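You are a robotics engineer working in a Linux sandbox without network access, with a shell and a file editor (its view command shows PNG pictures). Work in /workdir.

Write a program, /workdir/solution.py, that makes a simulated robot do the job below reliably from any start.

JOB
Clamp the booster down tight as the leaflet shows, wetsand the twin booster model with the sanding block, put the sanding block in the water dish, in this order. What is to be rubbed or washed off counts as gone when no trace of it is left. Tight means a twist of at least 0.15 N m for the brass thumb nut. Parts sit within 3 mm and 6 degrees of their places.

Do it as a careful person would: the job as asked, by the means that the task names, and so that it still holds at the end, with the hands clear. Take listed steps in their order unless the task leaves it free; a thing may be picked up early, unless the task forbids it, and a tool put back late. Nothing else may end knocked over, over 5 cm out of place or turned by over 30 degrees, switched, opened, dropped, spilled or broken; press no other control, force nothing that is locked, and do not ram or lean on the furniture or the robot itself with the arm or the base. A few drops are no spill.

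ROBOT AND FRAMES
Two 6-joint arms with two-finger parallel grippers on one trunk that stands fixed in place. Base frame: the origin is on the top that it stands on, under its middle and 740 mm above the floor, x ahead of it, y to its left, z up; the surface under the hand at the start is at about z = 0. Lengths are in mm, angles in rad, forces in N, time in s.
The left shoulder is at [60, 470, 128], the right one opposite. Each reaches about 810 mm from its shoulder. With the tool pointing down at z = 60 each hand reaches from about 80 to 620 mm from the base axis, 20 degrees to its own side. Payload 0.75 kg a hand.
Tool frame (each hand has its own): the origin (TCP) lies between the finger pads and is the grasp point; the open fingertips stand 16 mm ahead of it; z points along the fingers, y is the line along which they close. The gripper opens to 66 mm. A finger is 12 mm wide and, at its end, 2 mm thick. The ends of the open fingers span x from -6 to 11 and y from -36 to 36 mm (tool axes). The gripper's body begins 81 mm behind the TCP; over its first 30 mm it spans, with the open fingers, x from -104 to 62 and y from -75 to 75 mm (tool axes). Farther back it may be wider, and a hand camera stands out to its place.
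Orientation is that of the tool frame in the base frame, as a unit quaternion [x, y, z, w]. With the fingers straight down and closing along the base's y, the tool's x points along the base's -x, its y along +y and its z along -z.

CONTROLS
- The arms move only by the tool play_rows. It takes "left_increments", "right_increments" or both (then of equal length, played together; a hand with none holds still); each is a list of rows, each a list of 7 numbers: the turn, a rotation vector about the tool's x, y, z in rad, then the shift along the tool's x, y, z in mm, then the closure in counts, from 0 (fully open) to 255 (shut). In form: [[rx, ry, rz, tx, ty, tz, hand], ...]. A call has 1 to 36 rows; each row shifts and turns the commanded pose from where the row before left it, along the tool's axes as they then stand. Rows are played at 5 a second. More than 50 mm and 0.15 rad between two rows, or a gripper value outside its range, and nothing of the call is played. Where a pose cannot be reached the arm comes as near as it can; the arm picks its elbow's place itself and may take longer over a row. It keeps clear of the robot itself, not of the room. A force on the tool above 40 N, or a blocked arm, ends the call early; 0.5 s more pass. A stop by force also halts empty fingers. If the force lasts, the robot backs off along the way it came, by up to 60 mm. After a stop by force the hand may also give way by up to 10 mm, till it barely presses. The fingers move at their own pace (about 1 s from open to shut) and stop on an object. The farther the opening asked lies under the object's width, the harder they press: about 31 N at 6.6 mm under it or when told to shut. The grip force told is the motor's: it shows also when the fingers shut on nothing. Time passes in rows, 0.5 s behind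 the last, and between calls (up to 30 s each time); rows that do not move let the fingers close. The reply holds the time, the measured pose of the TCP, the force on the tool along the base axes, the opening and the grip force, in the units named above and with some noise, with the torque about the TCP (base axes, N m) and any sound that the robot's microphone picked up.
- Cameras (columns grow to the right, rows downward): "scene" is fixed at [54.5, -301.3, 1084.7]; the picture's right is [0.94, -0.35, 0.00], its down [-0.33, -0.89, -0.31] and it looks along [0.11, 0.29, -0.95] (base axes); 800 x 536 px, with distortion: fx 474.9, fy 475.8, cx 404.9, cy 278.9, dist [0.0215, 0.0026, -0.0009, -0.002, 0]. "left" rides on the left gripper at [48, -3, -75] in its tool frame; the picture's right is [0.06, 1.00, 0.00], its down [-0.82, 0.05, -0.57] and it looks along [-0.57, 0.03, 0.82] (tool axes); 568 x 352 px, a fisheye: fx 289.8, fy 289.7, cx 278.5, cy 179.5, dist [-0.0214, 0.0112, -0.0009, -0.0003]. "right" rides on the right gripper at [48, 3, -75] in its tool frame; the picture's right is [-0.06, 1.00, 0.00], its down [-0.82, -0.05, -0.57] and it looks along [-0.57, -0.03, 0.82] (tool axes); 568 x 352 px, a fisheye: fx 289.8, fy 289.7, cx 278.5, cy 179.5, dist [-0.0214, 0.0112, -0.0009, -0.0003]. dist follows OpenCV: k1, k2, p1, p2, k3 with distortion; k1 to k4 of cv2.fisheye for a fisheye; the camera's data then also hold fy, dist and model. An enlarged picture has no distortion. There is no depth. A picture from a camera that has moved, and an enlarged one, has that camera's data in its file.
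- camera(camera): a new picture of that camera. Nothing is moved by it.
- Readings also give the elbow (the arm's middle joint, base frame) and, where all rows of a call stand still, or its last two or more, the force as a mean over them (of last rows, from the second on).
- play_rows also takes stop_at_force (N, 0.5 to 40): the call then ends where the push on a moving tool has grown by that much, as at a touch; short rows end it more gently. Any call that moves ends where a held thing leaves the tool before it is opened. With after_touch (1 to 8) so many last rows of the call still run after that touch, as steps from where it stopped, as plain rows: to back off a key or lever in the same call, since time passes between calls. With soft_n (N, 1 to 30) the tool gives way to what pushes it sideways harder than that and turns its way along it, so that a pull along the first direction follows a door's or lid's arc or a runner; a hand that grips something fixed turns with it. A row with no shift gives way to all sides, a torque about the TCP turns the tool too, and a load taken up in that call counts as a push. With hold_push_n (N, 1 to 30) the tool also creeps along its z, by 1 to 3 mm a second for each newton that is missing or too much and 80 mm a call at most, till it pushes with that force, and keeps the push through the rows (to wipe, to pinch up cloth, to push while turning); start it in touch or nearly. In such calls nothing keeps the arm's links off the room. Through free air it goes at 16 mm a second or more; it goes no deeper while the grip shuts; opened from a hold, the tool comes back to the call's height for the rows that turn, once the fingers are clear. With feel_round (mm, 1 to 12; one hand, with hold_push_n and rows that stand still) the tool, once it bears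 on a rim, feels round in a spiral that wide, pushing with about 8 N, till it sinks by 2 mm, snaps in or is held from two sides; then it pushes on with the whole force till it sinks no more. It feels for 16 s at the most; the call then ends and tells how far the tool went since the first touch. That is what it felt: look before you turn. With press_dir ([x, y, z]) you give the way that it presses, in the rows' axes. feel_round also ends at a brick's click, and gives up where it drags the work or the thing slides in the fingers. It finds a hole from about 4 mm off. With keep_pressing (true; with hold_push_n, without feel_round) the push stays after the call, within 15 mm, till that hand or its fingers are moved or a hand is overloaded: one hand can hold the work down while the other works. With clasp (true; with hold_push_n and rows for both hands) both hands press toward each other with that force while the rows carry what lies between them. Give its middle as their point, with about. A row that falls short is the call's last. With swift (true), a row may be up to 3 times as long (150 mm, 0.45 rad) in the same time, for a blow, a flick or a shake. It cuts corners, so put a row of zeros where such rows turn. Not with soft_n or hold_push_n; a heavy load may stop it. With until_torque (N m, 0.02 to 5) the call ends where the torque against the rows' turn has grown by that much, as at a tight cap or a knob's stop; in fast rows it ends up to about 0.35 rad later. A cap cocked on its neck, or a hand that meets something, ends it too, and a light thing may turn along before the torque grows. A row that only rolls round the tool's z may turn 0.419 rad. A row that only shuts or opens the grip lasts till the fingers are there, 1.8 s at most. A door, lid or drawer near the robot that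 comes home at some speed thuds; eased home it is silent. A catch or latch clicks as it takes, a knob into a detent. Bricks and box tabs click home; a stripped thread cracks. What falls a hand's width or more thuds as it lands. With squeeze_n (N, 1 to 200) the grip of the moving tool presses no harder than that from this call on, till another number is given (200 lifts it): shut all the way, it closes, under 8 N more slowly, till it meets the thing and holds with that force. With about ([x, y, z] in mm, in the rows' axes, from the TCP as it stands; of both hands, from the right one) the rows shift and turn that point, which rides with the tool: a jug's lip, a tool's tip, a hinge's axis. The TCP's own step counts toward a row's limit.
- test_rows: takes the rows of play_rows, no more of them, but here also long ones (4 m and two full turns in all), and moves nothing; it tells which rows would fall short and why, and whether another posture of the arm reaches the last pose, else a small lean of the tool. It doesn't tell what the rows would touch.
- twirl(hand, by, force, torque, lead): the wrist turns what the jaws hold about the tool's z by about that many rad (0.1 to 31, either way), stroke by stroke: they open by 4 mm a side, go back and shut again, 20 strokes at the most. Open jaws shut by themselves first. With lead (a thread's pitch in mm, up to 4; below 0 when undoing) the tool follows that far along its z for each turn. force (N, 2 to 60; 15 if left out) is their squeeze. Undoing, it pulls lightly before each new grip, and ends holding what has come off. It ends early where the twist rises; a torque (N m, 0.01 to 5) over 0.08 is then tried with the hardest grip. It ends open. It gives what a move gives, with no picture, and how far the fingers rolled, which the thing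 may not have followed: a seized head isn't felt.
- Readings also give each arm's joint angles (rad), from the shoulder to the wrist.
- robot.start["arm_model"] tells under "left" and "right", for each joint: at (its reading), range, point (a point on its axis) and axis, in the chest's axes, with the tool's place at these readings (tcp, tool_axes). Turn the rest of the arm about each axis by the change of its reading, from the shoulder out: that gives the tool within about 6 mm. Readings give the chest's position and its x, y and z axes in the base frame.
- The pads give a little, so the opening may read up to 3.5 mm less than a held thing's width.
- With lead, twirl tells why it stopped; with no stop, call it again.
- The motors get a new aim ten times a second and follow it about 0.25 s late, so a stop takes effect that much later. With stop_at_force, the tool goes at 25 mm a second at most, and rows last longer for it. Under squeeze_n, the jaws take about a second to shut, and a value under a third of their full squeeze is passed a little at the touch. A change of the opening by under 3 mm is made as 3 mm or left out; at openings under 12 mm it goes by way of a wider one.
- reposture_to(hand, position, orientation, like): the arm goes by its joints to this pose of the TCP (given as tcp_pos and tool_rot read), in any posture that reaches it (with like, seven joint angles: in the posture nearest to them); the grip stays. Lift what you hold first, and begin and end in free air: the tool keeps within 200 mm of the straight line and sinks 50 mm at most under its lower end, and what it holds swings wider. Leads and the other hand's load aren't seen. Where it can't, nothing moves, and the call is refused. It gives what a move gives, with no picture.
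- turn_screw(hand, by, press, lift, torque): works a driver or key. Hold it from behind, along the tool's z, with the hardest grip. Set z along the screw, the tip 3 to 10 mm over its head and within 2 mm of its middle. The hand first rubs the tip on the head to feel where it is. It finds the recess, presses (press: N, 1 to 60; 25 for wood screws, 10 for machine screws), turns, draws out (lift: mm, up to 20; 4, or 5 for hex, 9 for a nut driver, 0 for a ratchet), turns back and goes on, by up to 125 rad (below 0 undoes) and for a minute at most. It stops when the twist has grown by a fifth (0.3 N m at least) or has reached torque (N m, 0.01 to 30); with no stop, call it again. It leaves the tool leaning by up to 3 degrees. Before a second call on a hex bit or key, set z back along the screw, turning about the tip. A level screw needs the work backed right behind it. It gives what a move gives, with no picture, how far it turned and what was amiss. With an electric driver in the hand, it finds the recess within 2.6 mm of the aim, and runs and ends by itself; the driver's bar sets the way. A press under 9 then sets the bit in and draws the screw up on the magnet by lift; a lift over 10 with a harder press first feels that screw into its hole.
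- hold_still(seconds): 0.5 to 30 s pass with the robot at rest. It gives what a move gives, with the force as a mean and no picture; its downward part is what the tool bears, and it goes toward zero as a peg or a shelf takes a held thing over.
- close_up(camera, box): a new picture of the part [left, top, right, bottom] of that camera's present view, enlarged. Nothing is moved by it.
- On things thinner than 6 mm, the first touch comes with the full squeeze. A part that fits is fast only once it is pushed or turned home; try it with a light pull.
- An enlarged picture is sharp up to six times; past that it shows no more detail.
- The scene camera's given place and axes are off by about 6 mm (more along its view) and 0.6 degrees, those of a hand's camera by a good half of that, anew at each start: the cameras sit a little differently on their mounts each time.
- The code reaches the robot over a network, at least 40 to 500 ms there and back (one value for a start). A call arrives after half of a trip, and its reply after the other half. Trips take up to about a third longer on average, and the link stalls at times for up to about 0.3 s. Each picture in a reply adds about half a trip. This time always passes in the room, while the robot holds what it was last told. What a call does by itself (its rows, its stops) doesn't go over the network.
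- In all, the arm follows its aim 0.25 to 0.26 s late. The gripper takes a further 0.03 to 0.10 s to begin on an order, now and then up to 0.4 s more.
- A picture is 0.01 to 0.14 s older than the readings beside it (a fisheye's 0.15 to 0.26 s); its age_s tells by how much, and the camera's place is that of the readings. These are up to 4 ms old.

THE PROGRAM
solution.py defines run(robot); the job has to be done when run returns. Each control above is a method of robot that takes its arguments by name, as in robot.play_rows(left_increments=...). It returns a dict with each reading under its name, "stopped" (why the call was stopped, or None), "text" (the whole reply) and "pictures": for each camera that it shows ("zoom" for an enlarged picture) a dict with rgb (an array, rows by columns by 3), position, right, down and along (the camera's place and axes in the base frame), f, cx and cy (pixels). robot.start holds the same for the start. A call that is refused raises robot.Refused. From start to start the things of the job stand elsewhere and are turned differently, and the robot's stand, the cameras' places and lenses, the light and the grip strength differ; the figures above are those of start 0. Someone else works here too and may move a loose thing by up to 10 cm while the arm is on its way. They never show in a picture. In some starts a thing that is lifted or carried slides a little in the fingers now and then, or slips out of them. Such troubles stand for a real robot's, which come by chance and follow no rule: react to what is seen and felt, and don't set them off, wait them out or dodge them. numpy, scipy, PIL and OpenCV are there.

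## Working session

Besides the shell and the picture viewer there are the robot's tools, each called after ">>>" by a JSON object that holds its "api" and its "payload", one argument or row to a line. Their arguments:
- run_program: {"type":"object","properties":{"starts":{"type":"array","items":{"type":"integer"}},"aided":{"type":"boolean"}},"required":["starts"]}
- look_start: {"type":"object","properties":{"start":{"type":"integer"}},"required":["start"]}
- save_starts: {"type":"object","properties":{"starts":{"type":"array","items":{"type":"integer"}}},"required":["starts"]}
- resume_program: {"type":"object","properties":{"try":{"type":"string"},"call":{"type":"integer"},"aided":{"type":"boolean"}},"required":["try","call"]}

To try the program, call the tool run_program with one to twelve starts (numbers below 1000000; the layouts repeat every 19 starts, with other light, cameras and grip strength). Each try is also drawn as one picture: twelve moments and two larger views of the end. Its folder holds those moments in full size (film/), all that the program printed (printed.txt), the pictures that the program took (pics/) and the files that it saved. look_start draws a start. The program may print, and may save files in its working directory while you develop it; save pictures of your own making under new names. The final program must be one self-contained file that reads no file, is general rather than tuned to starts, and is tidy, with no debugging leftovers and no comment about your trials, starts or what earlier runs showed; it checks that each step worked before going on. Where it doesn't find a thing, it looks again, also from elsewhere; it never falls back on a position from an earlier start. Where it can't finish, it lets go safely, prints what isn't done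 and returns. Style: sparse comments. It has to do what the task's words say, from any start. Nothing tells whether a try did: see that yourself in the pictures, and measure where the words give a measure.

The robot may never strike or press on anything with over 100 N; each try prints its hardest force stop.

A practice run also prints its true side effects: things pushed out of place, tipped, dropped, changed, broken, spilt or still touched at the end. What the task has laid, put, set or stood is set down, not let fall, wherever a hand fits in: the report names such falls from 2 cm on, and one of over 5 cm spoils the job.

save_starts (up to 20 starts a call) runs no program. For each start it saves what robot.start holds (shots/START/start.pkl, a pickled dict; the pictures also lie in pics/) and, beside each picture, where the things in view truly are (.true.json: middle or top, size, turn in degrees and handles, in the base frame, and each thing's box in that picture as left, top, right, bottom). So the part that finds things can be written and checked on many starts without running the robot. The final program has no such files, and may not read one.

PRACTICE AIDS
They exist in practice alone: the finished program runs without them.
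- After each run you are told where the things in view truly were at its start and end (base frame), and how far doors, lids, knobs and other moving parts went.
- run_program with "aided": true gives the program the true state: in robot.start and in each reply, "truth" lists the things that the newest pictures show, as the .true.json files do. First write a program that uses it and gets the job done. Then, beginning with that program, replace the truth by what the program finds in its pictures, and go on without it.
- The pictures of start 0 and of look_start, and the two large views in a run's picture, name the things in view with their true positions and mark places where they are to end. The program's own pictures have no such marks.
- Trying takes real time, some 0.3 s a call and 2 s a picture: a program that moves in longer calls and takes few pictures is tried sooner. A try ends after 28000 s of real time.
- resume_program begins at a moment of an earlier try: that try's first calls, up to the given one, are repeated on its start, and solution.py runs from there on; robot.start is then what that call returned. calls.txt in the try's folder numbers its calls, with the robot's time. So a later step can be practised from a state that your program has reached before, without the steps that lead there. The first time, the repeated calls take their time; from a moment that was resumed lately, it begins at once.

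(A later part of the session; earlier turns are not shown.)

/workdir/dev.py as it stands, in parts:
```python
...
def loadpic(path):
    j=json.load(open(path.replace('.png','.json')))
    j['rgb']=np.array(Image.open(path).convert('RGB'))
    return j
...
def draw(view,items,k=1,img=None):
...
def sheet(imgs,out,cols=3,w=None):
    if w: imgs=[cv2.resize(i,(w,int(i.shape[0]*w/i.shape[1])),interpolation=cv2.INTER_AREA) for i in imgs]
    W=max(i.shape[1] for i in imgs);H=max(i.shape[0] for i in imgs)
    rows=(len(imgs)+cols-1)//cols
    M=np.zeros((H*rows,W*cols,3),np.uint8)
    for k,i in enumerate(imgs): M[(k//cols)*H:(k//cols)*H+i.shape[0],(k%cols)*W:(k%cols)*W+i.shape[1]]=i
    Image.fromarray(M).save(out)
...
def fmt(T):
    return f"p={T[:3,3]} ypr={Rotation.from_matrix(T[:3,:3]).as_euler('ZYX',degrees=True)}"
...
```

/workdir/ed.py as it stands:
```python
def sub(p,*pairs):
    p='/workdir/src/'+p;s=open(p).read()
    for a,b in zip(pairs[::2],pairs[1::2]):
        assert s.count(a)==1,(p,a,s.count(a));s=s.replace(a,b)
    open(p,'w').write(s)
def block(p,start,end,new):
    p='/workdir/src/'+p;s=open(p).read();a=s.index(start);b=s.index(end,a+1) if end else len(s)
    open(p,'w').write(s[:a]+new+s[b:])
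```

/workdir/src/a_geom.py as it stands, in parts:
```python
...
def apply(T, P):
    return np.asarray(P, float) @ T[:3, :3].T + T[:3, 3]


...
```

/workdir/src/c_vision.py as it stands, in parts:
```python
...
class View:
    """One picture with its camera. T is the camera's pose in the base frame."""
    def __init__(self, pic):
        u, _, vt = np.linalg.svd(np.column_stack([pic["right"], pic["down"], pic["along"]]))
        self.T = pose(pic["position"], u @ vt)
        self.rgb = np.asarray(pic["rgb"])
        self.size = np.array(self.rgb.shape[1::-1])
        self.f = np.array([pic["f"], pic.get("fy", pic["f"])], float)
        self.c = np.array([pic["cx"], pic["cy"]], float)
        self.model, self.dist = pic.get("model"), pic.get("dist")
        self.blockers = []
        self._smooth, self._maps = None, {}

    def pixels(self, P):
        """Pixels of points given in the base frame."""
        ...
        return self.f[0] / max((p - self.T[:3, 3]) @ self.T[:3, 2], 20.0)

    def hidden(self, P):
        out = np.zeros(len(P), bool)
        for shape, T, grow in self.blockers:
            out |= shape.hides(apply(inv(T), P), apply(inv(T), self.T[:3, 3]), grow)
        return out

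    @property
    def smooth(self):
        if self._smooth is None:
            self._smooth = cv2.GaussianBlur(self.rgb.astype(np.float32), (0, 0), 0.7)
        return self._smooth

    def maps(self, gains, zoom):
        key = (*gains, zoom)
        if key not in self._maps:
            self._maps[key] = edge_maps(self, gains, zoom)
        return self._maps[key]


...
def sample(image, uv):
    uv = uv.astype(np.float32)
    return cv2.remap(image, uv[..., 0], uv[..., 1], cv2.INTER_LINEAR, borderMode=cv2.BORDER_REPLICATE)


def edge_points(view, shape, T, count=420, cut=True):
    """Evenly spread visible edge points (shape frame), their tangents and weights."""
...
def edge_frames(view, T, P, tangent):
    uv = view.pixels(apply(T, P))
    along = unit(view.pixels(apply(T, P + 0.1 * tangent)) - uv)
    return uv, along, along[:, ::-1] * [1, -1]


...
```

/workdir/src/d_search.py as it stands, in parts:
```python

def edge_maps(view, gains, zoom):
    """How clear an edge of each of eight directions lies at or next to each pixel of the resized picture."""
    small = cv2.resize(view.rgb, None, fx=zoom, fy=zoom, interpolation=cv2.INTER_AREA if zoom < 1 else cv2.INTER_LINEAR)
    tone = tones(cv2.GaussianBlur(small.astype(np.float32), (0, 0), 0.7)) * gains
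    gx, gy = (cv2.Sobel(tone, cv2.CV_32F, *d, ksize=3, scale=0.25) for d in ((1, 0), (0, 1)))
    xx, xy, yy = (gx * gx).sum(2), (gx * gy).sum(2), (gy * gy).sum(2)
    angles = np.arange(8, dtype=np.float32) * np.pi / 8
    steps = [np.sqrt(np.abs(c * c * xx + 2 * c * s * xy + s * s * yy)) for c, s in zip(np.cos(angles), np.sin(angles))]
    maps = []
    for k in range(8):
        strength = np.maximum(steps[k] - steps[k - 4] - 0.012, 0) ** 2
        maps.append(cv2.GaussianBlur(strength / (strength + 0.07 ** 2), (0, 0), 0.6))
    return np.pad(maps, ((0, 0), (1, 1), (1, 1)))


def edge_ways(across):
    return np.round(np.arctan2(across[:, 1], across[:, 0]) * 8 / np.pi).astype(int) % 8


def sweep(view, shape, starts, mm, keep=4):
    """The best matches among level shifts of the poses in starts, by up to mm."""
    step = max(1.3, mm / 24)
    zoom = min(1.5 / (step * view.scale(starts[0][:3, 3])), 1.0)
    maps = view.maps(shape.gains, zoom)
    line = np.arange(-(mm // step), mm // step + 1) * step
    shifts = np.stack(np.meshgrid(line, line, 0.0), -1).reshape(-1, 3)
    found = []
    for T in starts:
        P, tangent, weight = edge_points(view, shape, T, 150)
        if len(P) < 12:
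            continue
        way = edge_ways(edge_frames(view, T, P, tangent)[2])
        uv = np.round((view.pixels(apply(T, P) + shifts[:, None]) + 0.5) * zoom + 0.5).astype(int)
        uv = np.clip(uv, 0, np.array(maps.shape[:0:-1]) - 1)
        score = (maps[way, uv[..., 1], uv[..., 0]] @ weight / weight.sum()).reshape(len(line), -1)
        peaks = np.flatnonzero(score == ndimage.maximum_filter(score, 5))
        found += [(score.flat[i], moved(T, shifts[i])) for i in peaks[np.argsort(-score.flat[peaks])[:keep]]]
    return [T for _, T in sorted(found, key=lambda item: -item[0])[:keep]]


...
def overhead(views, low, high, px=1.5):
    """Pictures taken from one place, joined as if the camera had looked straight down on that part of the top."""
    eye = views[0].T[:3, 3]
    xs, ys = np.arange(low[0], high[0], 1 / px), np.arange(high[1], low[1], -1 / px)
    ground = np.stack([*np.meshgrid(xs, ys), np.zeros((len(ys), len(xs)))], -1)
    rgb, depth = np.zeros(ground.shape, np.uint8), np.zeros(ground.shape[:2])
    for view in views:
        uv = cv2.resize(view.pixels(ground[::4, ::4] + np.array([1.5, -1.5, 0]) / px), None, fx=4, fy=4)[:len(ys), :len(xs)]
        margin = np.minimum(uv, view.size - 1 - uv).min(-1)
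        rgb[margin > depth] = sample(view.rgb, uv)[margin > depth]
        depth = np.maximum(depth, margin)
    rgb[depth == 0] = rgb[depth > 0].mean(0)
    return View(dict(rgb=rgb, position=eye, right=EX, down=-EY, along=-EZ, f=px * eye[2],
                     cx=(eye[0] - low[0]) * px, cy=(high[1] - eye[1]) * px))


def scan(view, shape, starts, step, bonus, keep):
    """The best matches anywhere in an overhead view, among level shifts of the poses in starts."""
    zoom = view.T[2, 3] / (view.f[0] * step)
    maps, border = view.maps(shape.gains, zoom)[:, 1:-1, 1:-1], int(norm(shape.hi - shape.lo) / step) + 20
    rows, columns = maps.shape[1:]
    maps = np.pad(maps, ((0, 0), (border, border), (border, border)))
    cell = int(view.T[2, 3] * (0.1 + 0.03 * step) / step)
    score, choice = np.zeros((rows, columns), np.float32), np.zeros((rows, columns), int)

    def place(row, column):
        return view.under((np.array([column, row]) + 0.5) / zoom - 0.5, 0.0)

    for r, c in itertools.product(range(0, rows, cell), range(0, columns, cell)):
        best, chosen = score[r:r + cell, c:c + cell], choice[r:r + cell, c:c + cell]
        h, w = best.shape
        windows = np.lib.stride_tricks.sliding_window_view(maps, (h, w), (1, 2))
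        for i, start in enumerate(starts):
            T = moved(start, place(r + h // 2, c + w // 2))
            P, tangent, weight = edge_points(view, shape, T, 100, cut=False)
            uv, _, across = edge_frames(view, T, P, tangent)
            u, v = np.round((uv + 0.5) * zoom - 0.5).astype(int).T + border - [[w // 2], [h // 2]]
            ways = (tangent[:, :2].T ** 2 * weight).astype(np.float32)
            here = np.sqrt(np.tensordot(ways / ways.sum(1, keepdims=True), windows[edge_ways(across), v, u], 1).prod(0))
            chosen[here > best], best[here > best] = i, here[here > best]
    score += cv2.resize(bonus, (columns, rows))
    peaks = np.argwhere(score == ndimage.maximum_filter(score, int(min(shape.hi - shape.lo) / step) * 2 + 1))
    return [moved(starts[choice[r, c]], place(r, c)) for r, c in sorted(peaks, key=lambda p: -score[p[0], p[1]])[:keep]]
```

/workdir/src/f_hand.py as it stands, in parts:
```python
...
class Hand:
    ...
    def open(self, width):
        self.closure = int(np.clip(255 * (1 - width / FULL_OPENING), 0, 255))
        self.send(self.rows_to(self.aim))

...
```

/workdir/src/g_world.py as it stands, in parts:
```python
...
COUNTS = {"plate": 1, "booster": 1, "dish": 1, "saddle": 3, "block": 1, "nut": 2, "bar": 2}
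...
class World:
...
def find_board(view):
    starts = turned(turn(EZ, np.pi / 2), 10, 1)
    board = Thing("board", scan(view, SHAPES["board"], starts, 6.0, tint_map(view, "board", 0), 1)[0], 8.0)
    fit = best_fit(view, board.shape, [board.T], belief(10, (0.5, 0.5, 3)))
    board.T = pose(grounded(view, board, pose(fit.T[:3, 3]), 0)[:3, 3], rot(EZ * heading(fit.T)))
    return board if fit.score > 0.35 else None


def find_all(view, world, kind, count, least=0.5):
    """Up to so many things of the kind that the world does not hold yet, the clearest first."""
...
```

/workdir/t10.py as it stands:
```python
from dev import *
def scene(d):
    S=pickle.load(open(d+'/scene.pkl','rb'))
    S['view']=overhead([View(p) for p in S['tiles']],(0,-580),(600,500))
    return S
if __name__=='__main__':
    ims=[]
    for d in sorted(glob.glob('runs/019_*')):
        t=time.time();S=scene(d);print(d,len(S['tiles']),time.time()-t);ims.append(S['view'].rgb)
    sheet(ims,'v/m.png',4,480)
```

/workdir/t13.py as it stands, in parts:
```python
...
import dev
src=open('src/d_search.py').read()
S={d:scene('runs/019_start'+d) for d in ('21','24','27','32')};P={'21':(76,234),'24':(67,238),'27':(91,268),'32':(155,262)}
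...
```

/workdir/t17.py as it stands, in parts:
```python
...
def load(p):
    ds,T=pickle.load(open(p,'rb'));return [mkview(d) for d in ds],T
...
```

```bash
cd /workdir && cat t12.py; cat dev.py; ls runs | tr '\n' ' '; free -m; cat ed.py
```

```text
from t10 import *
C=[]
find_all.__globals__["dbg"]=lambda *a:C.append(a[3:])
for d in sorted(glob.glob(sys.argv[1])):
    S=scene(d);v=S['view'];tw=World();truth_world(tw,S['start']+[t for t in S['truth'] if t['name'] not in {u['name'] for u in S['start']}])
    w=World();t0=time.time();w.board=find_board(v);print(d,'board',fmt(w.board.T),tw.board.T[:2,3],round(time.time()-t0,1))
    for kind,n in COUNTS.items():
        t0=time.time();f=find_all(v,w,kind,n);w.things+=f
        if kind=='plate': d0=(f[0].centre-tw.plate.centre)[:2]
        E=[round(float(min(norm(t.centre[:2]-d0-u.centre[:2]) for u in tw.all(kind)))) for t in f];print("  ",kind,"OK " if len(f)==n and max(E)<12 else "BAD",E,[round(float(t.T[2,2]),1) for t in f if t.T[2,2]<.9]," ".join(f"{c[0]:.2f}/{c[1]:.2f}" for c in sorted(C,reverse=True)[:n+2]),round(time.time()-t0,1));C.clear()
import json,glob,os,sys,pickle,time
import numpy as np
from PIL import Image
np.set_printoptions(precision=2,suppress=True,linewidth=200)
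def load_src(pattern='/workdir/src/[a-y]_*.py'):
    src=''.join(open(f).read() for f in sorted(glob.glob(pattern))).replace("open('log.txt', 'w')","__import__('sys').stdout")
    g={'__name__':'sol'}
    exec(compile(src,'sol','exec'),g)
    return g
globals().update({k:v for k,v in load_src().items() if not k.startswith('__')})
def loadpic(path):
    j=json.load(open(path.replace('.png','.json')))
    j['rgb']=np.array(Image.open(path).convert('RGB'))
    return j
def V(run,n):
    return View(loadpic(glob.glob(f'/workdir/runs/{run}*/pics/{n:03d}_*.png')[0]))
def draw(view,items,k=1,img=None):
    img=cv2.resize(view.rgb,None,fx=k,fy=k,interpolation=cv2.INTER_CUBIC) if img is None else img
    cols=[(255,0,0),(0,255,0),(255,0,255),(0,255,255),(255,255,0)]
    for i,(shape,T) in enumerate(items):
        P,t,w=edge_points(view,shape,T,700)
        for u in view.pixels(apply(T,P)):
            x,y=np.round((u+.5)*k-.5).astype(int)
            img[max(y,0):y+1+(k>1),max(x,0):x+1+(k>1)]=cols[i%5]
    return img
def sheet(imgs,out,cols=3,w=None):
    if w: imgs=[cv2.resize(i,(w,int(i.shape[0]*w/i.shape[1])),interpolation=cv2.INTER_AREA) for i in imgs]
    W=max(i.shape[1] for i in imgs);H=max(i.shape[0] for i in imgs)
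    rows=(len(imgs)+cols-1)//cols
    M=np.zeros((H*rows,W*cols,3),np.uint8)
    for k,i in enumerate(imgs): M[(k//cols)*H:(k//cols)*H+i.shape[0],(k%cols)*W:(k%cols)*W+i.shape[1]]=i
    Image.fromarray(M).save(out)
def rectify(view,T,o,ex,ey,xr,yr,k=10,grid=5):
    xs=np.arange(xr[0],xr[1],1/k);ys=np.arange(yr[1],yr[0],-1/k)
    P=np.array(o,float)+xs[None,:,None]*np.array(ex)+ys[:,None,None]*np.array(ey)
    im=sample(view.rgb,view.pixels(apply(T,P))).copy()
    for x in range(int(np.ceil(xr[0]/grid))*grid,int(xr[1]),grid):
        c=int(round((x-xr[0])*k));im[::4,c]=(255,0,0)
        if x%(2*grid)==0: cv2.putText(im,str(x),(c+2,12),0,.4,(255,0,0),1)
    for y in range(int(np.floor(yr[1]/grid))*grid,int(yr[0]),-grid):
        c=int(round((yr[1]-y)*k));im[min(c,len(im)-1),::4]=(255,0,0)
        if y%(2*grid)==0: cv2.putText(im,str(y),(2,c-2),0,.4,(255,0,0),1)
    return im
def fmt(T):
    return f"p={T[:3,3]} ypr={Rotation.from_matrix(T[:3,:3]).as_euler('ZYX',degrees=True)}"
def plot(series,w=300,h=200,xr=None,yr=None,title='',line=False):
    im=np.full((h,w,3),255,np.uint8)
    X=np.concatenate([np.asarray(s[0],float) for s in series]);Y=np.concatenate([np.asarray(s[1],float) for s in series])
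    xr=xr or (X.min(),X.max()+1e-9);yr=yr or (Y.min(),Y.max()+1e-9)
    px=lambda x,y:(int(8+(x-xr[0])/(xr[1]-xr[0])*(w-16)),int(h-8-(y-yr[0])/(yr[1]-yr[0])*(h-24)))
    cv2.line(im,px(xr[0],0),px(xr[1],0),(200,200,200));cv2.line(im,px(0,yr[0]),px(0,yr[1]),(200,200,200))
    cols=[(220,0,0),(0,150,0),(0,0,220),(200,0,200),(0,160,160),(0,0,0)]
    for k,s in enumerate(series):
        P=[px(x,y) for x,y in zip(s[0],s[1])]
        for p in P: cv2.circle(im,p,2,cols[k%6],-1)
        if line:
            for a,b in zip(P,P[1:]): cv2.line(im,a,b,cols[k%6])
    cv2.putText(im,f'{title} x{xr[0]:.3g}..{xr[1]:.3g} y{yr[0]:.3g}..{yr[1]:.3g}',(2,11),0,.36,(0,0,0));cv2.rectangle(im,(0,0),(w-1,h-1),(0,0,0))
    return im
def rundir(run): return glob.glob(f'/workdir/runs/{run}*')[0]
def zoomfile(run,call):
    calls=[int(l.split()[0]) for l in open(rundir(run)+'/calls.txt') if 'close_up' in l]
    files=sorted(glob.glob(rundir(run)+'/pics/*_zoom.png'),key=lambda p:int(os.path.basename(p).split('_')[0]))
    return dict(zip(calls[::-1],files[::-1]))[call]
def fitview(run,f):
    v=View(loadpic(zoomfile(run,f['call'])));v.T=f['cam'];v.tool=f['tool']
    v.blockers=[(SHAPES[k] if k else finger_shape(f.get('gap',14)),T,1.) for k,T in f['blockers']]
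    return v
def fits_of(run): return pickle.load(open(rundir(run)+'/fits.pkl','rb'))
002_start1 003_start1 004_start1 005_start1 006_start1 006_start3 007_start1 008_start1 009_start1 009_start3 009_start9 010_start1 011_start1 013_start1 013_start6 014_start6 015_start1 016_start1 017_start1 018_start1 019_start21 019_start22 019_start24 019_start27 019_start30 019_start32 019_start34 019_start36 020_start1 021_start1 022_start1 023_start1 024_start1 025_start1 026_start1 027_start1 028_start1 029_start1 030_start1 031_start1 032_start1 033_start1 034_start1 035_start1 036_start100 036_start101 036_start102 036_start103 036_start104 036_start105 036_start106 036_start107 036_start108 036_start109 036_start110 036_start111                total        used        free      shared  buff/cache   available
Mem:            3984         312        3730          13         130        3671
Swap:              0           0           0
def sub(p,*pairs):
    p='/workdir/src/'+p;s=open(p).read()
    for a,b in zip(pairs[::2],pairs[1::2]):
        assert s.count(a)==1,(p,a,s.count(a));s=s.replace(a,b)
    open(p,'w').write(s)
def block(p,start,end,new):
    p='/workdir/src/'+p;s=open(p).read();a=s.index(start);b=s.index(end,a+1) if end else len(s)
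    open(p,'w').write(s[:a]+new+s[b:])
```

```bash
cd /workdir && cat t10.py; for s in 100 102 103 104 105 106 107 108 109 111; do echo == $s; tail -n 2 runs/036_start$s/calls.txt; tail -n 2 runs/036_start$s/log.txt | cut -c1-200; tail -n 3 runs/036_start$s/printed.txt | cut -c1-200; ls runs/036_start$s | tr '\n' ' '; done
```

```text
from dev import *
def scene(d):
    S=pickle.load(open(d+'/scene.pkl','rb'))
    S['view']=overhead([View(p) for p in S['tiles']],(0,-580),(600,500))
    return S
if __name__=='__main__':
    ims=[]
    for d in sorted(glob.glob('runs/019_*')):
        t=time.time();S=scene(d);print(d,len(S['tiles']),time.time()-t);ims.append(S['view'].rgb)
    sheet(ims,'v/m.png',4,480)
== 100
22 30.5 s close_up
23 31.1 s close_up
[23]   candidate saddle [334.6 460.6   6.8] ypr[86.1 67.1 -4. ] 0.43 0.11 1.0 0.38
[23]   candidate saddle [451.8 467.6   0.9] ypr[85.5  1.2 -6.1] 0.36 0.15 1.0 0.48
calls.txt film film.png log.txt pics printed.txt solution.py == 102
22 23.3 s close_up
23 23.6 s close_up
[23]   candidate block [368.  456.4   1.6] ypr[ 0.2 -4.8 21.7] 0.42 0.36 1.0 0.01
[23]   candidate nut [ 525.7 -130.    16.7] ypr[ 1.  -3.5  0.9] 0.8 0.79 0.8 0.47
calls.txt film film.png log.txt pics printed.txt solution.py == 103
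23 25.6 s close_up
24 25.9 s close_up
[24]   candidate saddle [170.7  67.2   2.1] ypr[104.5   0.6  -5.8] 0.37 0.2 1.0 0.34
[24]   candidate saddle [442.9 475.8  -0.2] ypr[ 86.  -14.9  -3.3] 0.33 0.15 1.0 0.74
calls.txt film film.png log.txt pics printed.txt solution.py == 104
23 23.5 s close_up
24 23.7 s close_up
[24]   candidate saddle [125.4 138.5  -0.1] ypr[155.8   0.8   0.2] 0.84 0.83 1.0 0.51
[24]   candidate saddle [205.9 330.4  30.6] ypr[-143.3   -0.9 -173.8] 0.68 0.62 1.0 0.01
calls.txt film film.png log.txt pics printed.txt solution.py == 105
23 21.2 s close_up
24 21.3 s close_up
[24]   candidate block [ 357.4 -400.9    7.2] ypr[140.2   3.8   7.7] 0.22 0.18 1.0 0.24
[24]   candidate block [305.4 471.6  -0.8] ypr[  8.6 -11.    7.8] 0.34 0.25 1.0 0.04
calls.txt film film.png log.txt pics printed.txt solution.py == 106
23 25.6 s close_up
24 25.9 s close_up
[24]   candidate block [260.9 216.2   9.4] ypr[29.1 -0.9 16.9] 0.4 0.22 1.0 0.13
[24]   candidate block [328.8 457.3   2.6] ypr[90.2  1.8 -3.3] 0.28 0.19 1.0 0.0
calls.txt film film.png log.txt pics printed.txt solution.py == 107
21 22.5 s close_up
22 22.8 s close_up
[22]   candidate bar [ 45.6 235.6  -3.9] ypr[31.2 -5.4 -2.3] 0.93 0.88 0.62 0.58
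[22]   candidate bar [209.6 301.8  -5.3] ypr[179.5  13.9   0.1] 0.6 0.23 0.67 0.45
calls.txt film film.png log.txt pics printed.txt solution.py == 108
21 32.1 s close_up
22 32.8 s close_up
[22]   candidate saddle [252.2 276.1   6.9] ypr[89.4 -8.4 -2.2] 0.34 0.14 1.0 0.48
[22]   candidate saddle [ 200.4 -108.4    0. ] ypr[ 79.   -2.1 -11.5] 0.52 0.04 1.0 0.41
calls.txt film film.png log.txt pics printed.txt solution.py == 109
65 119.1 s play_rows
66 120.3 s play_rows

[66] END t 120.3 cpu 48
finding the things: index 457 is out of bounds for axis 1 with size 457
finding the things: index 457 is out of bounds for axis 1 with size 457
Not done: finding the things; fitting a saddle; fitting a saddle; fitting a saddle; fitting a booster; fitting a bar; fitting a bar; fitting a nut; fitting a nut; sanding; putting the block in the dis
calls.txt film film.png fits.pkl log.txt pics printed.txt solution.py == 111
19 25.3 s close_up
20 25.6 s close_up
[20]   candidate saddle [240.2 168.9   3.8] ypr[96.2  2.9 -4.1] 0.3 0.27 1.0 0.43
[20]   candidate saddle [321.9 480.7   0.1] ypr[90.6 -4.  -5.7] 0.27 0.2 1.0 0.7
calls.txt film film.png log.txt pics printed.txt solution.py 
```

```bash
cd /workdir && cp -r src /tmp/src_036 && python - <<'E'
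from ed import *
sub('c_vision.py','        self._smooth, self._maps = None, {}\n','',
'''    @property
    def smooth(self):
        if self._smooth is None:
            self._smooth = cv2.GaussianBlur(self.rgb.astype(np.float32), (0, 0), 0.7)
        return self._smooth

    def maps(self, gains, zoom):
        key = (*gains, zoom)
        if key not in self._maps:
            self._maps[key] = edge_maps(self, gains, zoom)
        return self._maps[key]
''','''    @functools.cached_property
    def smooth(self):
        return cv2.GaussianBlur(self.rgb.astype(np.float32), (0, 0), 0.7)
''')
sub('d_search.py','def edge_maps(view, gains, zoom):','def edge_maps(rgb, gains, zoom):','cv2.resize(view.rgb, None, fx=zoom','cv2.resize(rgb, None, fx=zoom')
block('d_search.py','    maps = view.maps(shape.gains, zoom)\n','        uv = np.clip(uv, 0, np.array(maps','''    line = np.arange(-(mm // step), mm // step + 1) * step
    shifts = np.stack(np.meshgrid(line, line, 0.0), -1).reshape(-1, 3)
    corners = shifts[[0, len(line) - 1, -len(line), -1], None]
    span = view.pixels(np.vstack([apply(T, shape.points) for T in starts]) + corners).reshape(-1, 2)
    low = np.clip(span.min(0) - 12, 0, view.size - 24).astype(int)
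    high = np.clip(span.max(0) + 12, low + 24, view.size).astype(int)
    maps = edge_maps(view.rgb[low[1]:high[1], low[0]:high[0]], shape.gains, zoom)
    found = []
    for T in starts:
        P, tangent, weight = edge_points(view, shape, T, 150)
        if len(P) < 12:
            continue
        way = edge_ways(edge_frames(view, T, P, tangent)[2])
        uv = np.round((view.pixels(apply(T, P) + shifts[:, None]) - low + 0.5) * zoom + 0.5).astype(int)
''')
block('d_search.py','    xs, ys = np.arange(low[0]','    rgb[depth == 0]','''    xs, ys = np.arange(low[0] + 1.5 / px, high[0], 4 / px), np.arange(high[1] - 1.5 / px, low[1], -4 / px)
    ground = np.stack([*np.meshgrid(xs, ys), np.zeros((len(ys), len(xs)))], -1)
    rgb, depth = np.zeros((4 * len(ys), 4 * len(xs), 3), np.uint8), np.zeros((4 * len(ys), 4 * len(xs)), np.float32)
    for view in views:
        uv = cv2.resize(view.pixels(ground).astype(np.float32), None, fx=4, fy=4)
        margin = np.minimum(uv, view.size.astype(np.float32) - 1 - uv).min(-1)
        rgb[margin > depth] = sample(view.rgb, uv)[margin > depth]
        depth = np.maximum(depth, margin)
''')
sub('d_search.py','maps, border = view.maps(shape.gains, zoom)[:, 1:-1, 1:-1],','maps, border = edge_maps(view.rgb, shape.gains, zoom)[:, 1:-1, 1:-1],',
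"windows[edge_ways(across), v, u], 1).prod(0))","seen, 1).prod(0))",
"            ways = (tangent","            seen = windows[edge_ways(across), v.clip(0, windows.shape[1] - 1), u.clip(0, windows.shape[2] - 1)]\n            ways = (tangent")
E
python t21.py; python t12.py 'runs/019_*' | grep -E "BAD|board"; head -c 1500 runs/036_start109/log.txt
```

```text
import [96, 96]
overhead [172, 127] (1620, 900, 3) [(538, 800, 3), (538, 800, 3), (538, 800, 3), (538, 800, 3), (538, 800, 3), (538, 800, 3), (538, 800, 3), (538, 800, 3), (538, 800, 3)]
board [172, 139] 0.10837101936340332
plate [172, 145] 2.3 0
booster [172, 145] 4.2 0
dish [172, 145] 5.0 0
saddle [198, 132] 8.6 0
block [204, 174] 10.8 0
nut [204, 164] 13.1 0
bar [204, 174] 16.6 0
runs/019_start21 board p=[315.3  -0.8   0. ] ypr=[89.6  0.   0. ] [310.   0.] 0.1
runs/019_start22 board p=[ 364.2 -148.3    0. ] ypr=[90.3  0.   0. ] [ 360. -150.] 0.1
   dish BAD [] [] 0.49/0.36 0.22/0.13 0.21/0.11 0.3
runs/019_start24 board p=[348.6 -67.    0. ] ypr=[90.4  0.   0. ] [344. -62.] 0.1
runs/019_start27 board p=[345.2 -57.9   0. ] ypr=[90.4  0.   0. ] [360. -50.] 0.1
runs/019_start30 board p=[ 363.9 -133.3    0. ] ypr=[90.4  0.   0. ] [ 358. -132.] 0.1
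runs/019_start32 board p=[375.5  -8.    0. ] ypr=[89.3  0.   0. ] [360.   0.] 0.1
runs/019_start34 board p=[371.7 -61.4   0. ] ypr=[90.2  0.   0. ] [360. -50.] 0.1
runs/019_start36 board p=[363.  -68.9   0. ] ypr=[89.9  0.   0. ] [360. -50.] 0.1
[18] MISHAP finding the things IndexError('index 457 is out of bounds for axis 1 with size 457') ^^^^^^^^^^^^^^^^^^^^^^^^^^^^^^^^^^^^^^^^^^^^
  File "solution.py", line 1066, in find_all
    for T in scan(view, SHAPES[kind], starts, step, bonus, count + (4 if kind in TINTS else 2)):
             ~~~~^^^^^^^^^^^^^^^^^^^^^^^^^^^^^^^^^^^^^^^^^^^^^^^^^^^^^^^^^^^^^^^^^^^^^^^^^^^^^^
  File "solution.py", line 559, in scan
    here = np.sqrt(np.tensordot(ways / ways.sum(1, keepdims=True), windows[edge_ways(across), v, u], 1).prod(0))
                                                                   ~~~~~~~^^^^^^^^^^^^^^^^^^^^^^^^^
IndexError: index 457 is out of bounds for axis 1 with size 457

[26] MISHAP finding the things IndexError('index 457 is out of bounds for axis 1 with size 457') ^^^^^^^^^^^^^^^^^^^^^^^^^^^^^^^^^^^^^^^^^^^^
  File "solution.py", line 1066, in find_all
    for T in scan(view, SHAPES[kind], starts, step, bonus, count + (4 if kind in TINTS else 2)):
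             ~~~~^^^^^^^^^^^^^^^^^^^^^^^^^^^^^^^^^^^^^^^^^^^^^^^^^^^^^^^^^^^^^^^^^^^^^^^^^^^^^^
  File "solution.py", line 559, in scan
    here = np.sqrt(np.tensordot(ways / ways.sum(1, keepdims=True), windows[edge_ways(across), v, u], 1).prod(0))
                                                                   ~~~~~~~^^^^^^^^^^^^^^^^^^^^^^^^^
IndexError: index 457 is out of bounds for axis 1 with size 457

[34] MISHAP finding the things IndexError('index 457 is out of bounds for axis 1 with size 457') ^^^^^^^
```

```bash
cd /workdir && cat > t22.py <<'E'
from dev import *
C=[]
find_all.__globals__["dbg"]=lambda *a:C.append(a[3:])
def first_scene(d):
    calls=[l.split() for l in open(d+'/calls.txt')]
    k=next(i for i,c in enumerate(calls) if 'close_up' in c);n=0
    while k+n<len(calls) and 'close_up' in calls[k+n]: n+=1
    files=sorted(glob.glob(d+'/pics/*_zoom.png'),key=lambda p:int(os.path.basename(p).split('_')[0]))[:n]
    return overhead([View(loadpic(f)) for f in files],(0,-590),(600,510))
if __name__=='__main__':
  ims=[]
  for d in sorted(glob.glob(sys.argv[1])):
    v=first_scene(d);w=World();w.board=find_board(v);print(d,'board',fmt(w.board.T))
    for kind,n in COUNTS.items():
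        f=find_all(v,w,kind,n);w.things+=f
        if len(f)<n or any(t.T[2,2]<.9 for t in f): print("  ",kind,len(f),[round(float(t.T[2,2]),1) for t in f]," ".join(f"{c[0]:.2f}/{c[1]:.2f}" for c in sorted(C,reverse=True)[:n+2]))
        C.clear()
    v.blockers=[];ims.append(np.ascontiguousarray(np.rot90(draw(v,[(t.shape,t.T) for t in w.things]))))
  sheet(ims,'v/m.png',3,660)
E
python t22.py 'runs/036_*'; python - <<'E'
import pickle
s=pickle.load(open('/workdir/runs/036_start110/ck_338.pkl','rb'))
print(s['start']['arm_model']['right']['range'])
E
```

```text
runs/036_start100 board p=[347.4 -58.    0. ] ypr=[89.1  0.   0. ]
runs/036_start101 board p=[ 356.9 -149.7    0. ] ypr=[90.3  0.   0. ]
runs/036_start102 board p=[ 380.3 -161.3    0. ] ypr=[89.7  0.   0. ]
runs/036_start103 board p=[359.2 -49.7   0. ] ypr=[89.9  0.   0. ]
runs/036_start104 board p=[365.7 -41.9   0. ] ypr=[89.8  0.   0. ]
runs/036_start105 board p=[348.8 -41.    0. ] ypr=[89.1  0.   0. ]
runs/036_start106 board p=[ 349.7 -143.6    0. ] ypr=[90.3  0.   0. ]
runs/036_start107 board p=[359.9 -49.7   0. ] ypr=[89.7  0.   0. ]
runs/036_start108 board p=[359.    3.1   0. ] ypr=[89.9  0.   0. ]
runs/036_start109 board p=[354.9 -29.7   0. ] ypr=[91.  0.  0.]
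   plate 0 [] 0.24/0.16 0.23/0.04 0.19/0.09
   dish 0 [] 0.18/0.11 0.14/0.11 0.11/0.09
runs/036_start110 board p=[360.3 -54.1   0. ] ypr=[89.7  0.   0. ]
runs/036_start111 board p=[361.  -44.4   0. ] ypr=[90.5  0.   0. ]
[[-3.05433, 3.05433], [-1.81514, 1.22173], [0.0, 0.0], [0.03491, 3.10669], [-3.05433, 3.05433], [-1.8326, 2.19911], [-3.05433, 3.05433]]
```

View /workdir/v/m.png

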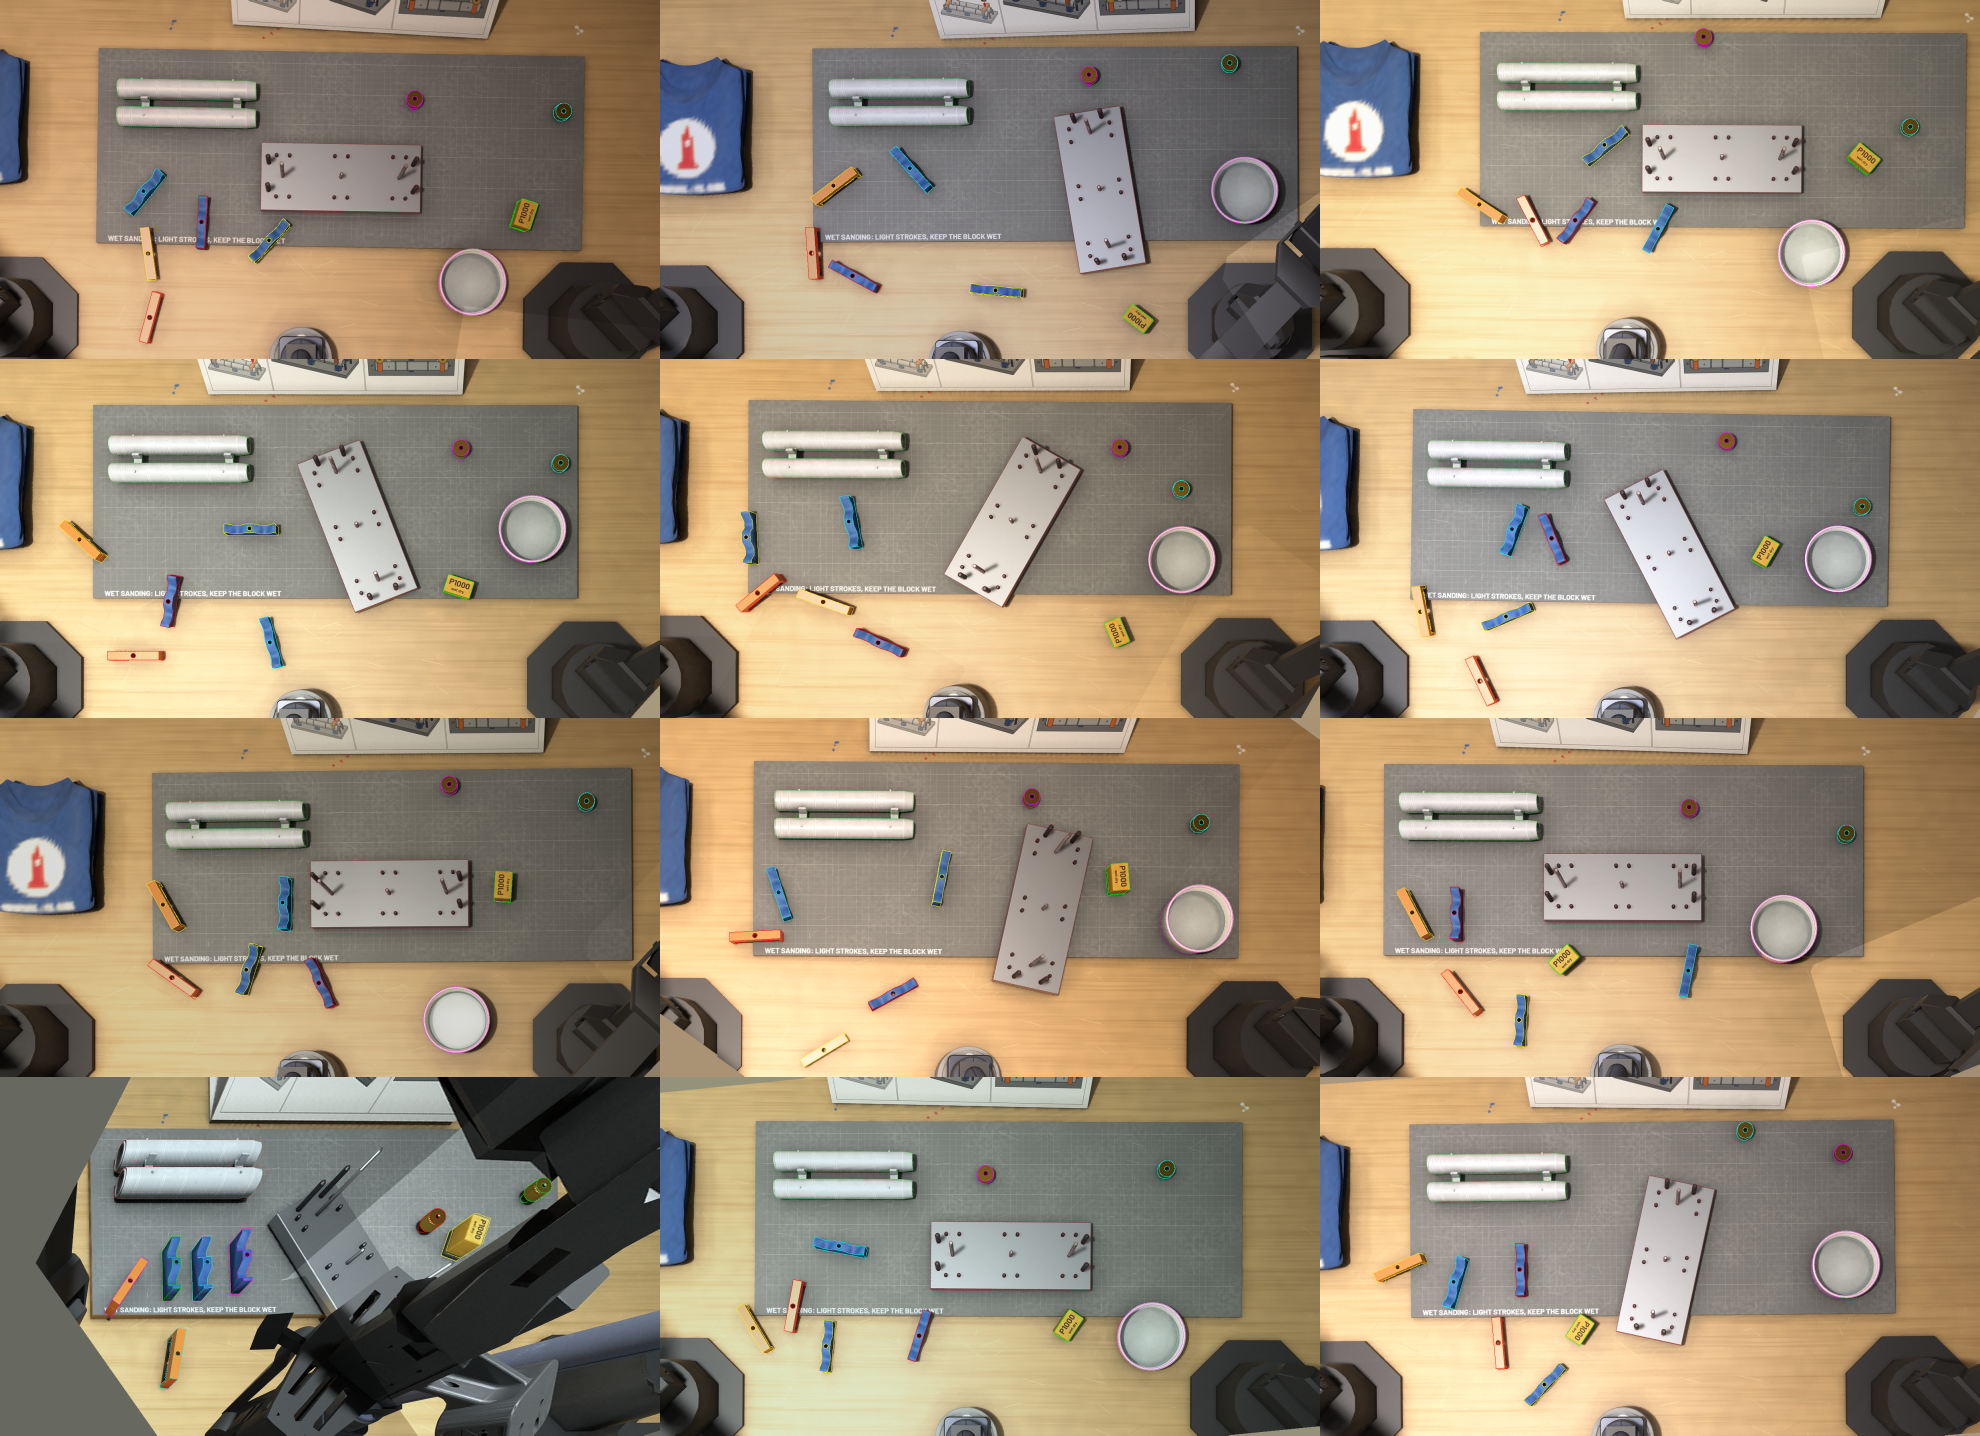

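View /workdir/runs/036_start109/film.png

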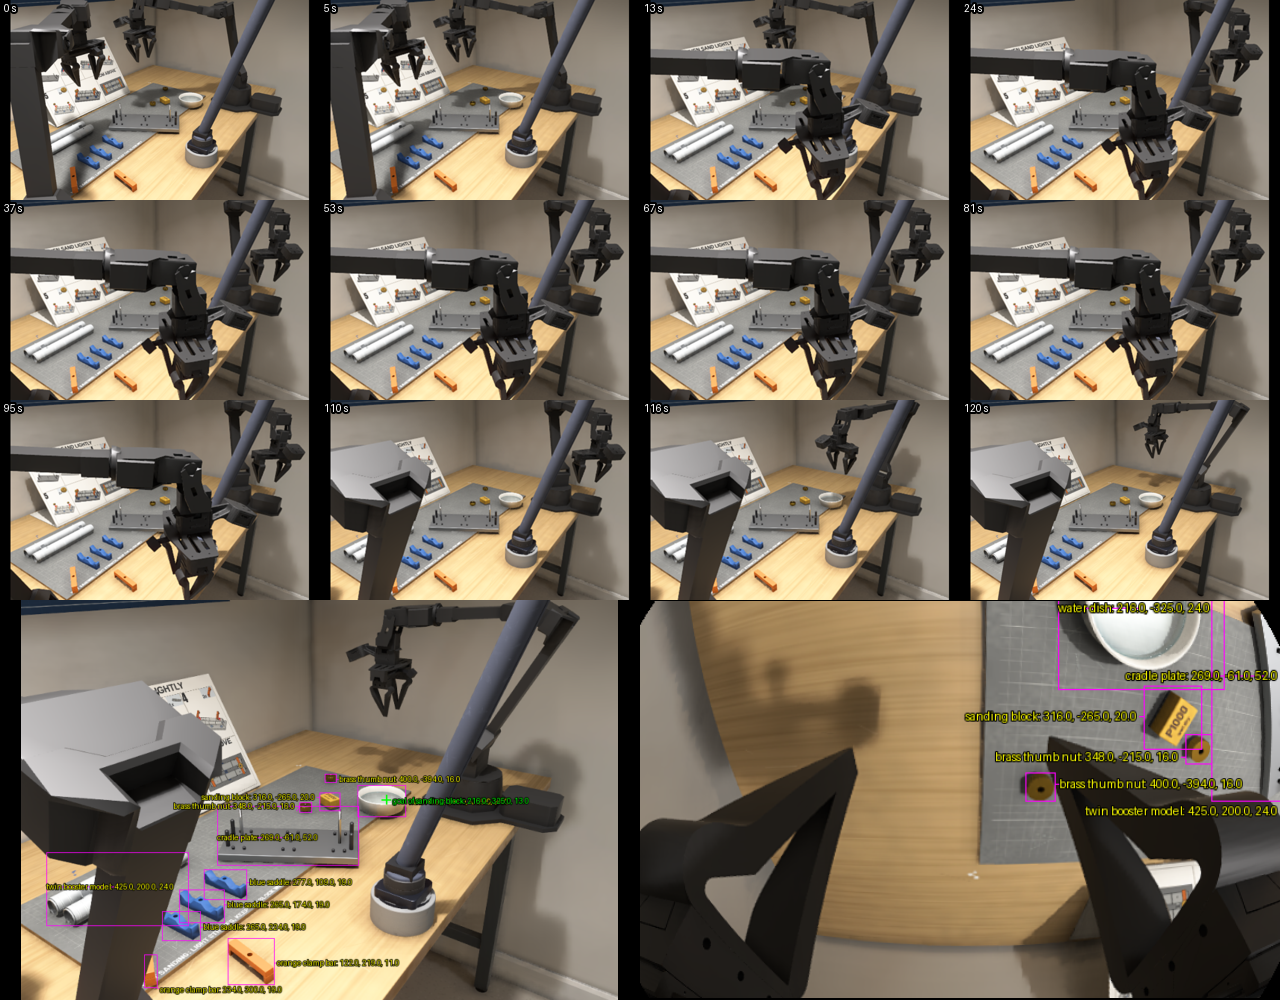

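>>> {"api": "save_starts", "payload": {
  "starts": [200,201,202,203,204,205,206,207,208,209,210,211,212,213,214,215,216,217,218,219]
}}

```text
shots/200: start.pkl, pics/000_scene.true.json, pics/000_right.true.json, pics/000_left.true.json
shots/201: start.pkl, pics/000_scene.true.json, pics/000_right.true.json, pics/000_left.true.json
shots/202: start.pkl, pics/000_scene.true.json, pics/000_right.true.json, pics/000_left.true.json
shots/203: start.pkl, pics/000_scene.true.json, pics/000_right.true.json, pics/000_left.true.json
shots/204: start.pkl, pics/000_scene.true.json, pics/000_right.true.json, pics/000_left.true.json
shots/205: start.pkl, pics/000_scene.true.json, pics/000_right.true.json, pics/000_left.true.json
shots/206: start.pkl, pics/000_scene.true.json, pics/000_right.true.json, pics/000_left.true.json
shots/207: start.pkl, pics/000_scene.true.json, pics/000_right.true.json, pics/000_left.true.json
shots/208: start.pkl, pics/000_scene.true.json, pics/000_right.true.json, pics/000_left.true.json
shots/209: start.pkl, pics/000_scene.true.json, pics/000_right.true.json, pics/000_left.true.json
shots/210: start.pkl, pics/000_scene.true.json, pics/000_right.true.json, pics/000_left.true.json
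shots/211: start.pkl, pics/000_scene.true.json, pics/000_right.true.json, pics/000_left.true.json
shots/212: start.pkl, pics/000_scene.true.json, pics/000_right.true.json, pics/000_left.true.json
shots/213: start.pkl, pics/000_scene.true.json, pics/000_right.true.json, pics/000_left.true.json
shots/214: start.pkl, pics/000_scene.true.json, pics/000_right.true.json, pics/000_left.true.json
shots/215: start.pkl, pics/000_scene.true.json, pics/000_right.true.json, pics/000_left.true.json
shots/216: start.pkl, pics/000_scene.true.json, pics/000_right.true.json, pics/000_left.true.json
shots/217: start.pkl, pics/000_scene.true.json, pics/000_right.true.json, pics/000_left.true.json
shots/218: start.pkl, pics/000_scene.true.json, pics/000_right.true.json, pics/000_left.true.json
shots/219: start.pkl, pics/000_scene.true.json, pics/000_right.true.json, pics/000_left.true.json
```

>>> {"api": "save_starts", "payload": {
  "starts": [220,221,222,223,224,225,226,227,228,229,230,231,232,233,234,235,236,237,238,239]
}}

```text
shots/220: start.pkl, pics/000_scene.true.json, pics/000_right.true.json, pics/000_left.true.json
shots/221: start.pkl, pics/000_scene.true.json, pics/000_right.true.json, pics/000_left.true.json
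shots/222: start.pkl, pics/000_scene.true.json, pics/000_right.true.json, pics/000_left.true.json
shots/223: start.pkl, pics/000_scene.true.json, pics/000_right.true.json, pics/000_left.true.json
shots/224: start.pkl, pics/000_scene.true.json, pics/000_right.true.json, pics/000_left.true.json
shots/225: start.pkl, pics/000_scene.true.json, pics/000_right.true.json, pics/000_left.true.json
shots/226: start.pkl, pics/000_scene.true.json, pics/000_right.true.json, pics/000_left.true.json
shots/227: start.pkl, pics/000_scene.true.json, pics/000_right.true.json, pics/000_left.true.json
shots/228: start.pkl, pics/000_scene.true.json, pics/000_right.true.json, pics/000_left.true.json
shots/229: start.pkl, pics/000_scene.true.json, pics/000_right.true.json, pics/000_left.true.json
shots/230: start.pkl, pics/000_scene.true.json, pics/000_right.true.json, pics/000_left.true.json
shots/231: start.pkl, pics/000_scene.true.json, pics/000_right.true.json, pics/000_left.true.json
shots/232: start.pkl, pics/000_scene.true.json, pics/000_right.true.json, pics/000_left.true.json
shots/233: start.pkl, pics/000_scene.true.json, pics/000_right.true.json, pics/000_left.true.json
shots/234: start.pkl, pics/000_scene.true.json, pics/000_right.true.json, pics/000_left.true.json
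shots/235: start.pkl, pics/000_scene.true.json, pics/000_right.true.json, pics/000_left.true.json
shots/236: start.pkl, pics/000_scene.true.json, pics/000_right.true.json, pics/000_left.true.json
shots/237: start.pkl, pics/000_scene.true.json, pics/000_right.true.json, pics/000_left.true.json
shots/238: start.pkl, pics/000_scene.true.json, pics/000_right.true.json, pics/000_left.true.json
shots/239: start.pkl, pics/000_scene.true.json, pics/000_right.true.json, pics/000_left.true.json
```

>>> {"api": "save_starts", "payload": {
  "starts": [240,241,242,243,244,245,246,247,248,249,250,251,252,253,254,255,256,257,258,109]
}}

```text
shots/240: start.pkl, pics/000_scene.true.json, pics/000_right.true.json, pics/000_left.true.json
shots/241: start.pkl, pics/000_scene.true.json, pics/000_right.true.json, pics/000_left.true.json
shots/242: start.pkl, pics/000_scene.true.json, pics/000_right.true.json, pics/000_left.true.json
shots/243: start.pkl, pics/000_scene.true.json, pics/000_right.true.json, pics/000_left.true.json
shots/244: start.pkl, pics/000_scene.true.json, pics/000_right.true.json, pics/000_left.true.json
shots/245: start.pkl, pics/000_scene.true.json, pics/000_right.true.json, pics/000_left.true.json
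shots/246: start.pkl, pics/000_scene.true.json, pics/000_right.true.json, pics/000_left.true.json
shots/247: start.pkl, pics/000_scene.true.json, pics/000_right.true.json, pics/000_left.true.json
shots/248: start.pkl, pics/000_scene.true.json, pics/000_right.true.json, pics/000_left.true.json
shots/249: start.pkl, pics/000_scene.true.json, pics/000_right.true.json, pics/000_left.true.json
shots/250: start.pkl, pics/000_scene.true.json, pics/000_right.true.json, pics/000_left.true.json
shots/251: start.pkl, pics/000_scene.true.json, pics/000_right.true.json, pics/000_left.true.json
shots/252: start.pkl, pics/000_scene.true.json, pics/000_right.true.json, pics/000_left.true.json
shots/253: start.pkl, pics/000_scene.true.json, pics/000_right.true.json, pics/000_left.true.json
shots/254: start.pkl, pics/000_scene.true.json, pics/000_right.true.json, pics/000_left.true.json
shots/255: start.pkl, pics/000_scene.true.json, pics/000_right.true.json, pics/000_left.true.json
shots/256: start.pkl, pics/000_scene.true.json, pics/000_right.true.json, pics/000_left.true.json
shots/257: start.pkl, pics/000_scene.true.json, pics/000_right.true.json, pics/000_left.true.json
shots/258: start.pkl, pics/000_scene.true.json, pics/000_right.true.json, pics/000_left.true.json
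shots/109: start.pkl, pics/000_scene.true.json, pics/000_right.true.json, pics/000_left.true.json
```

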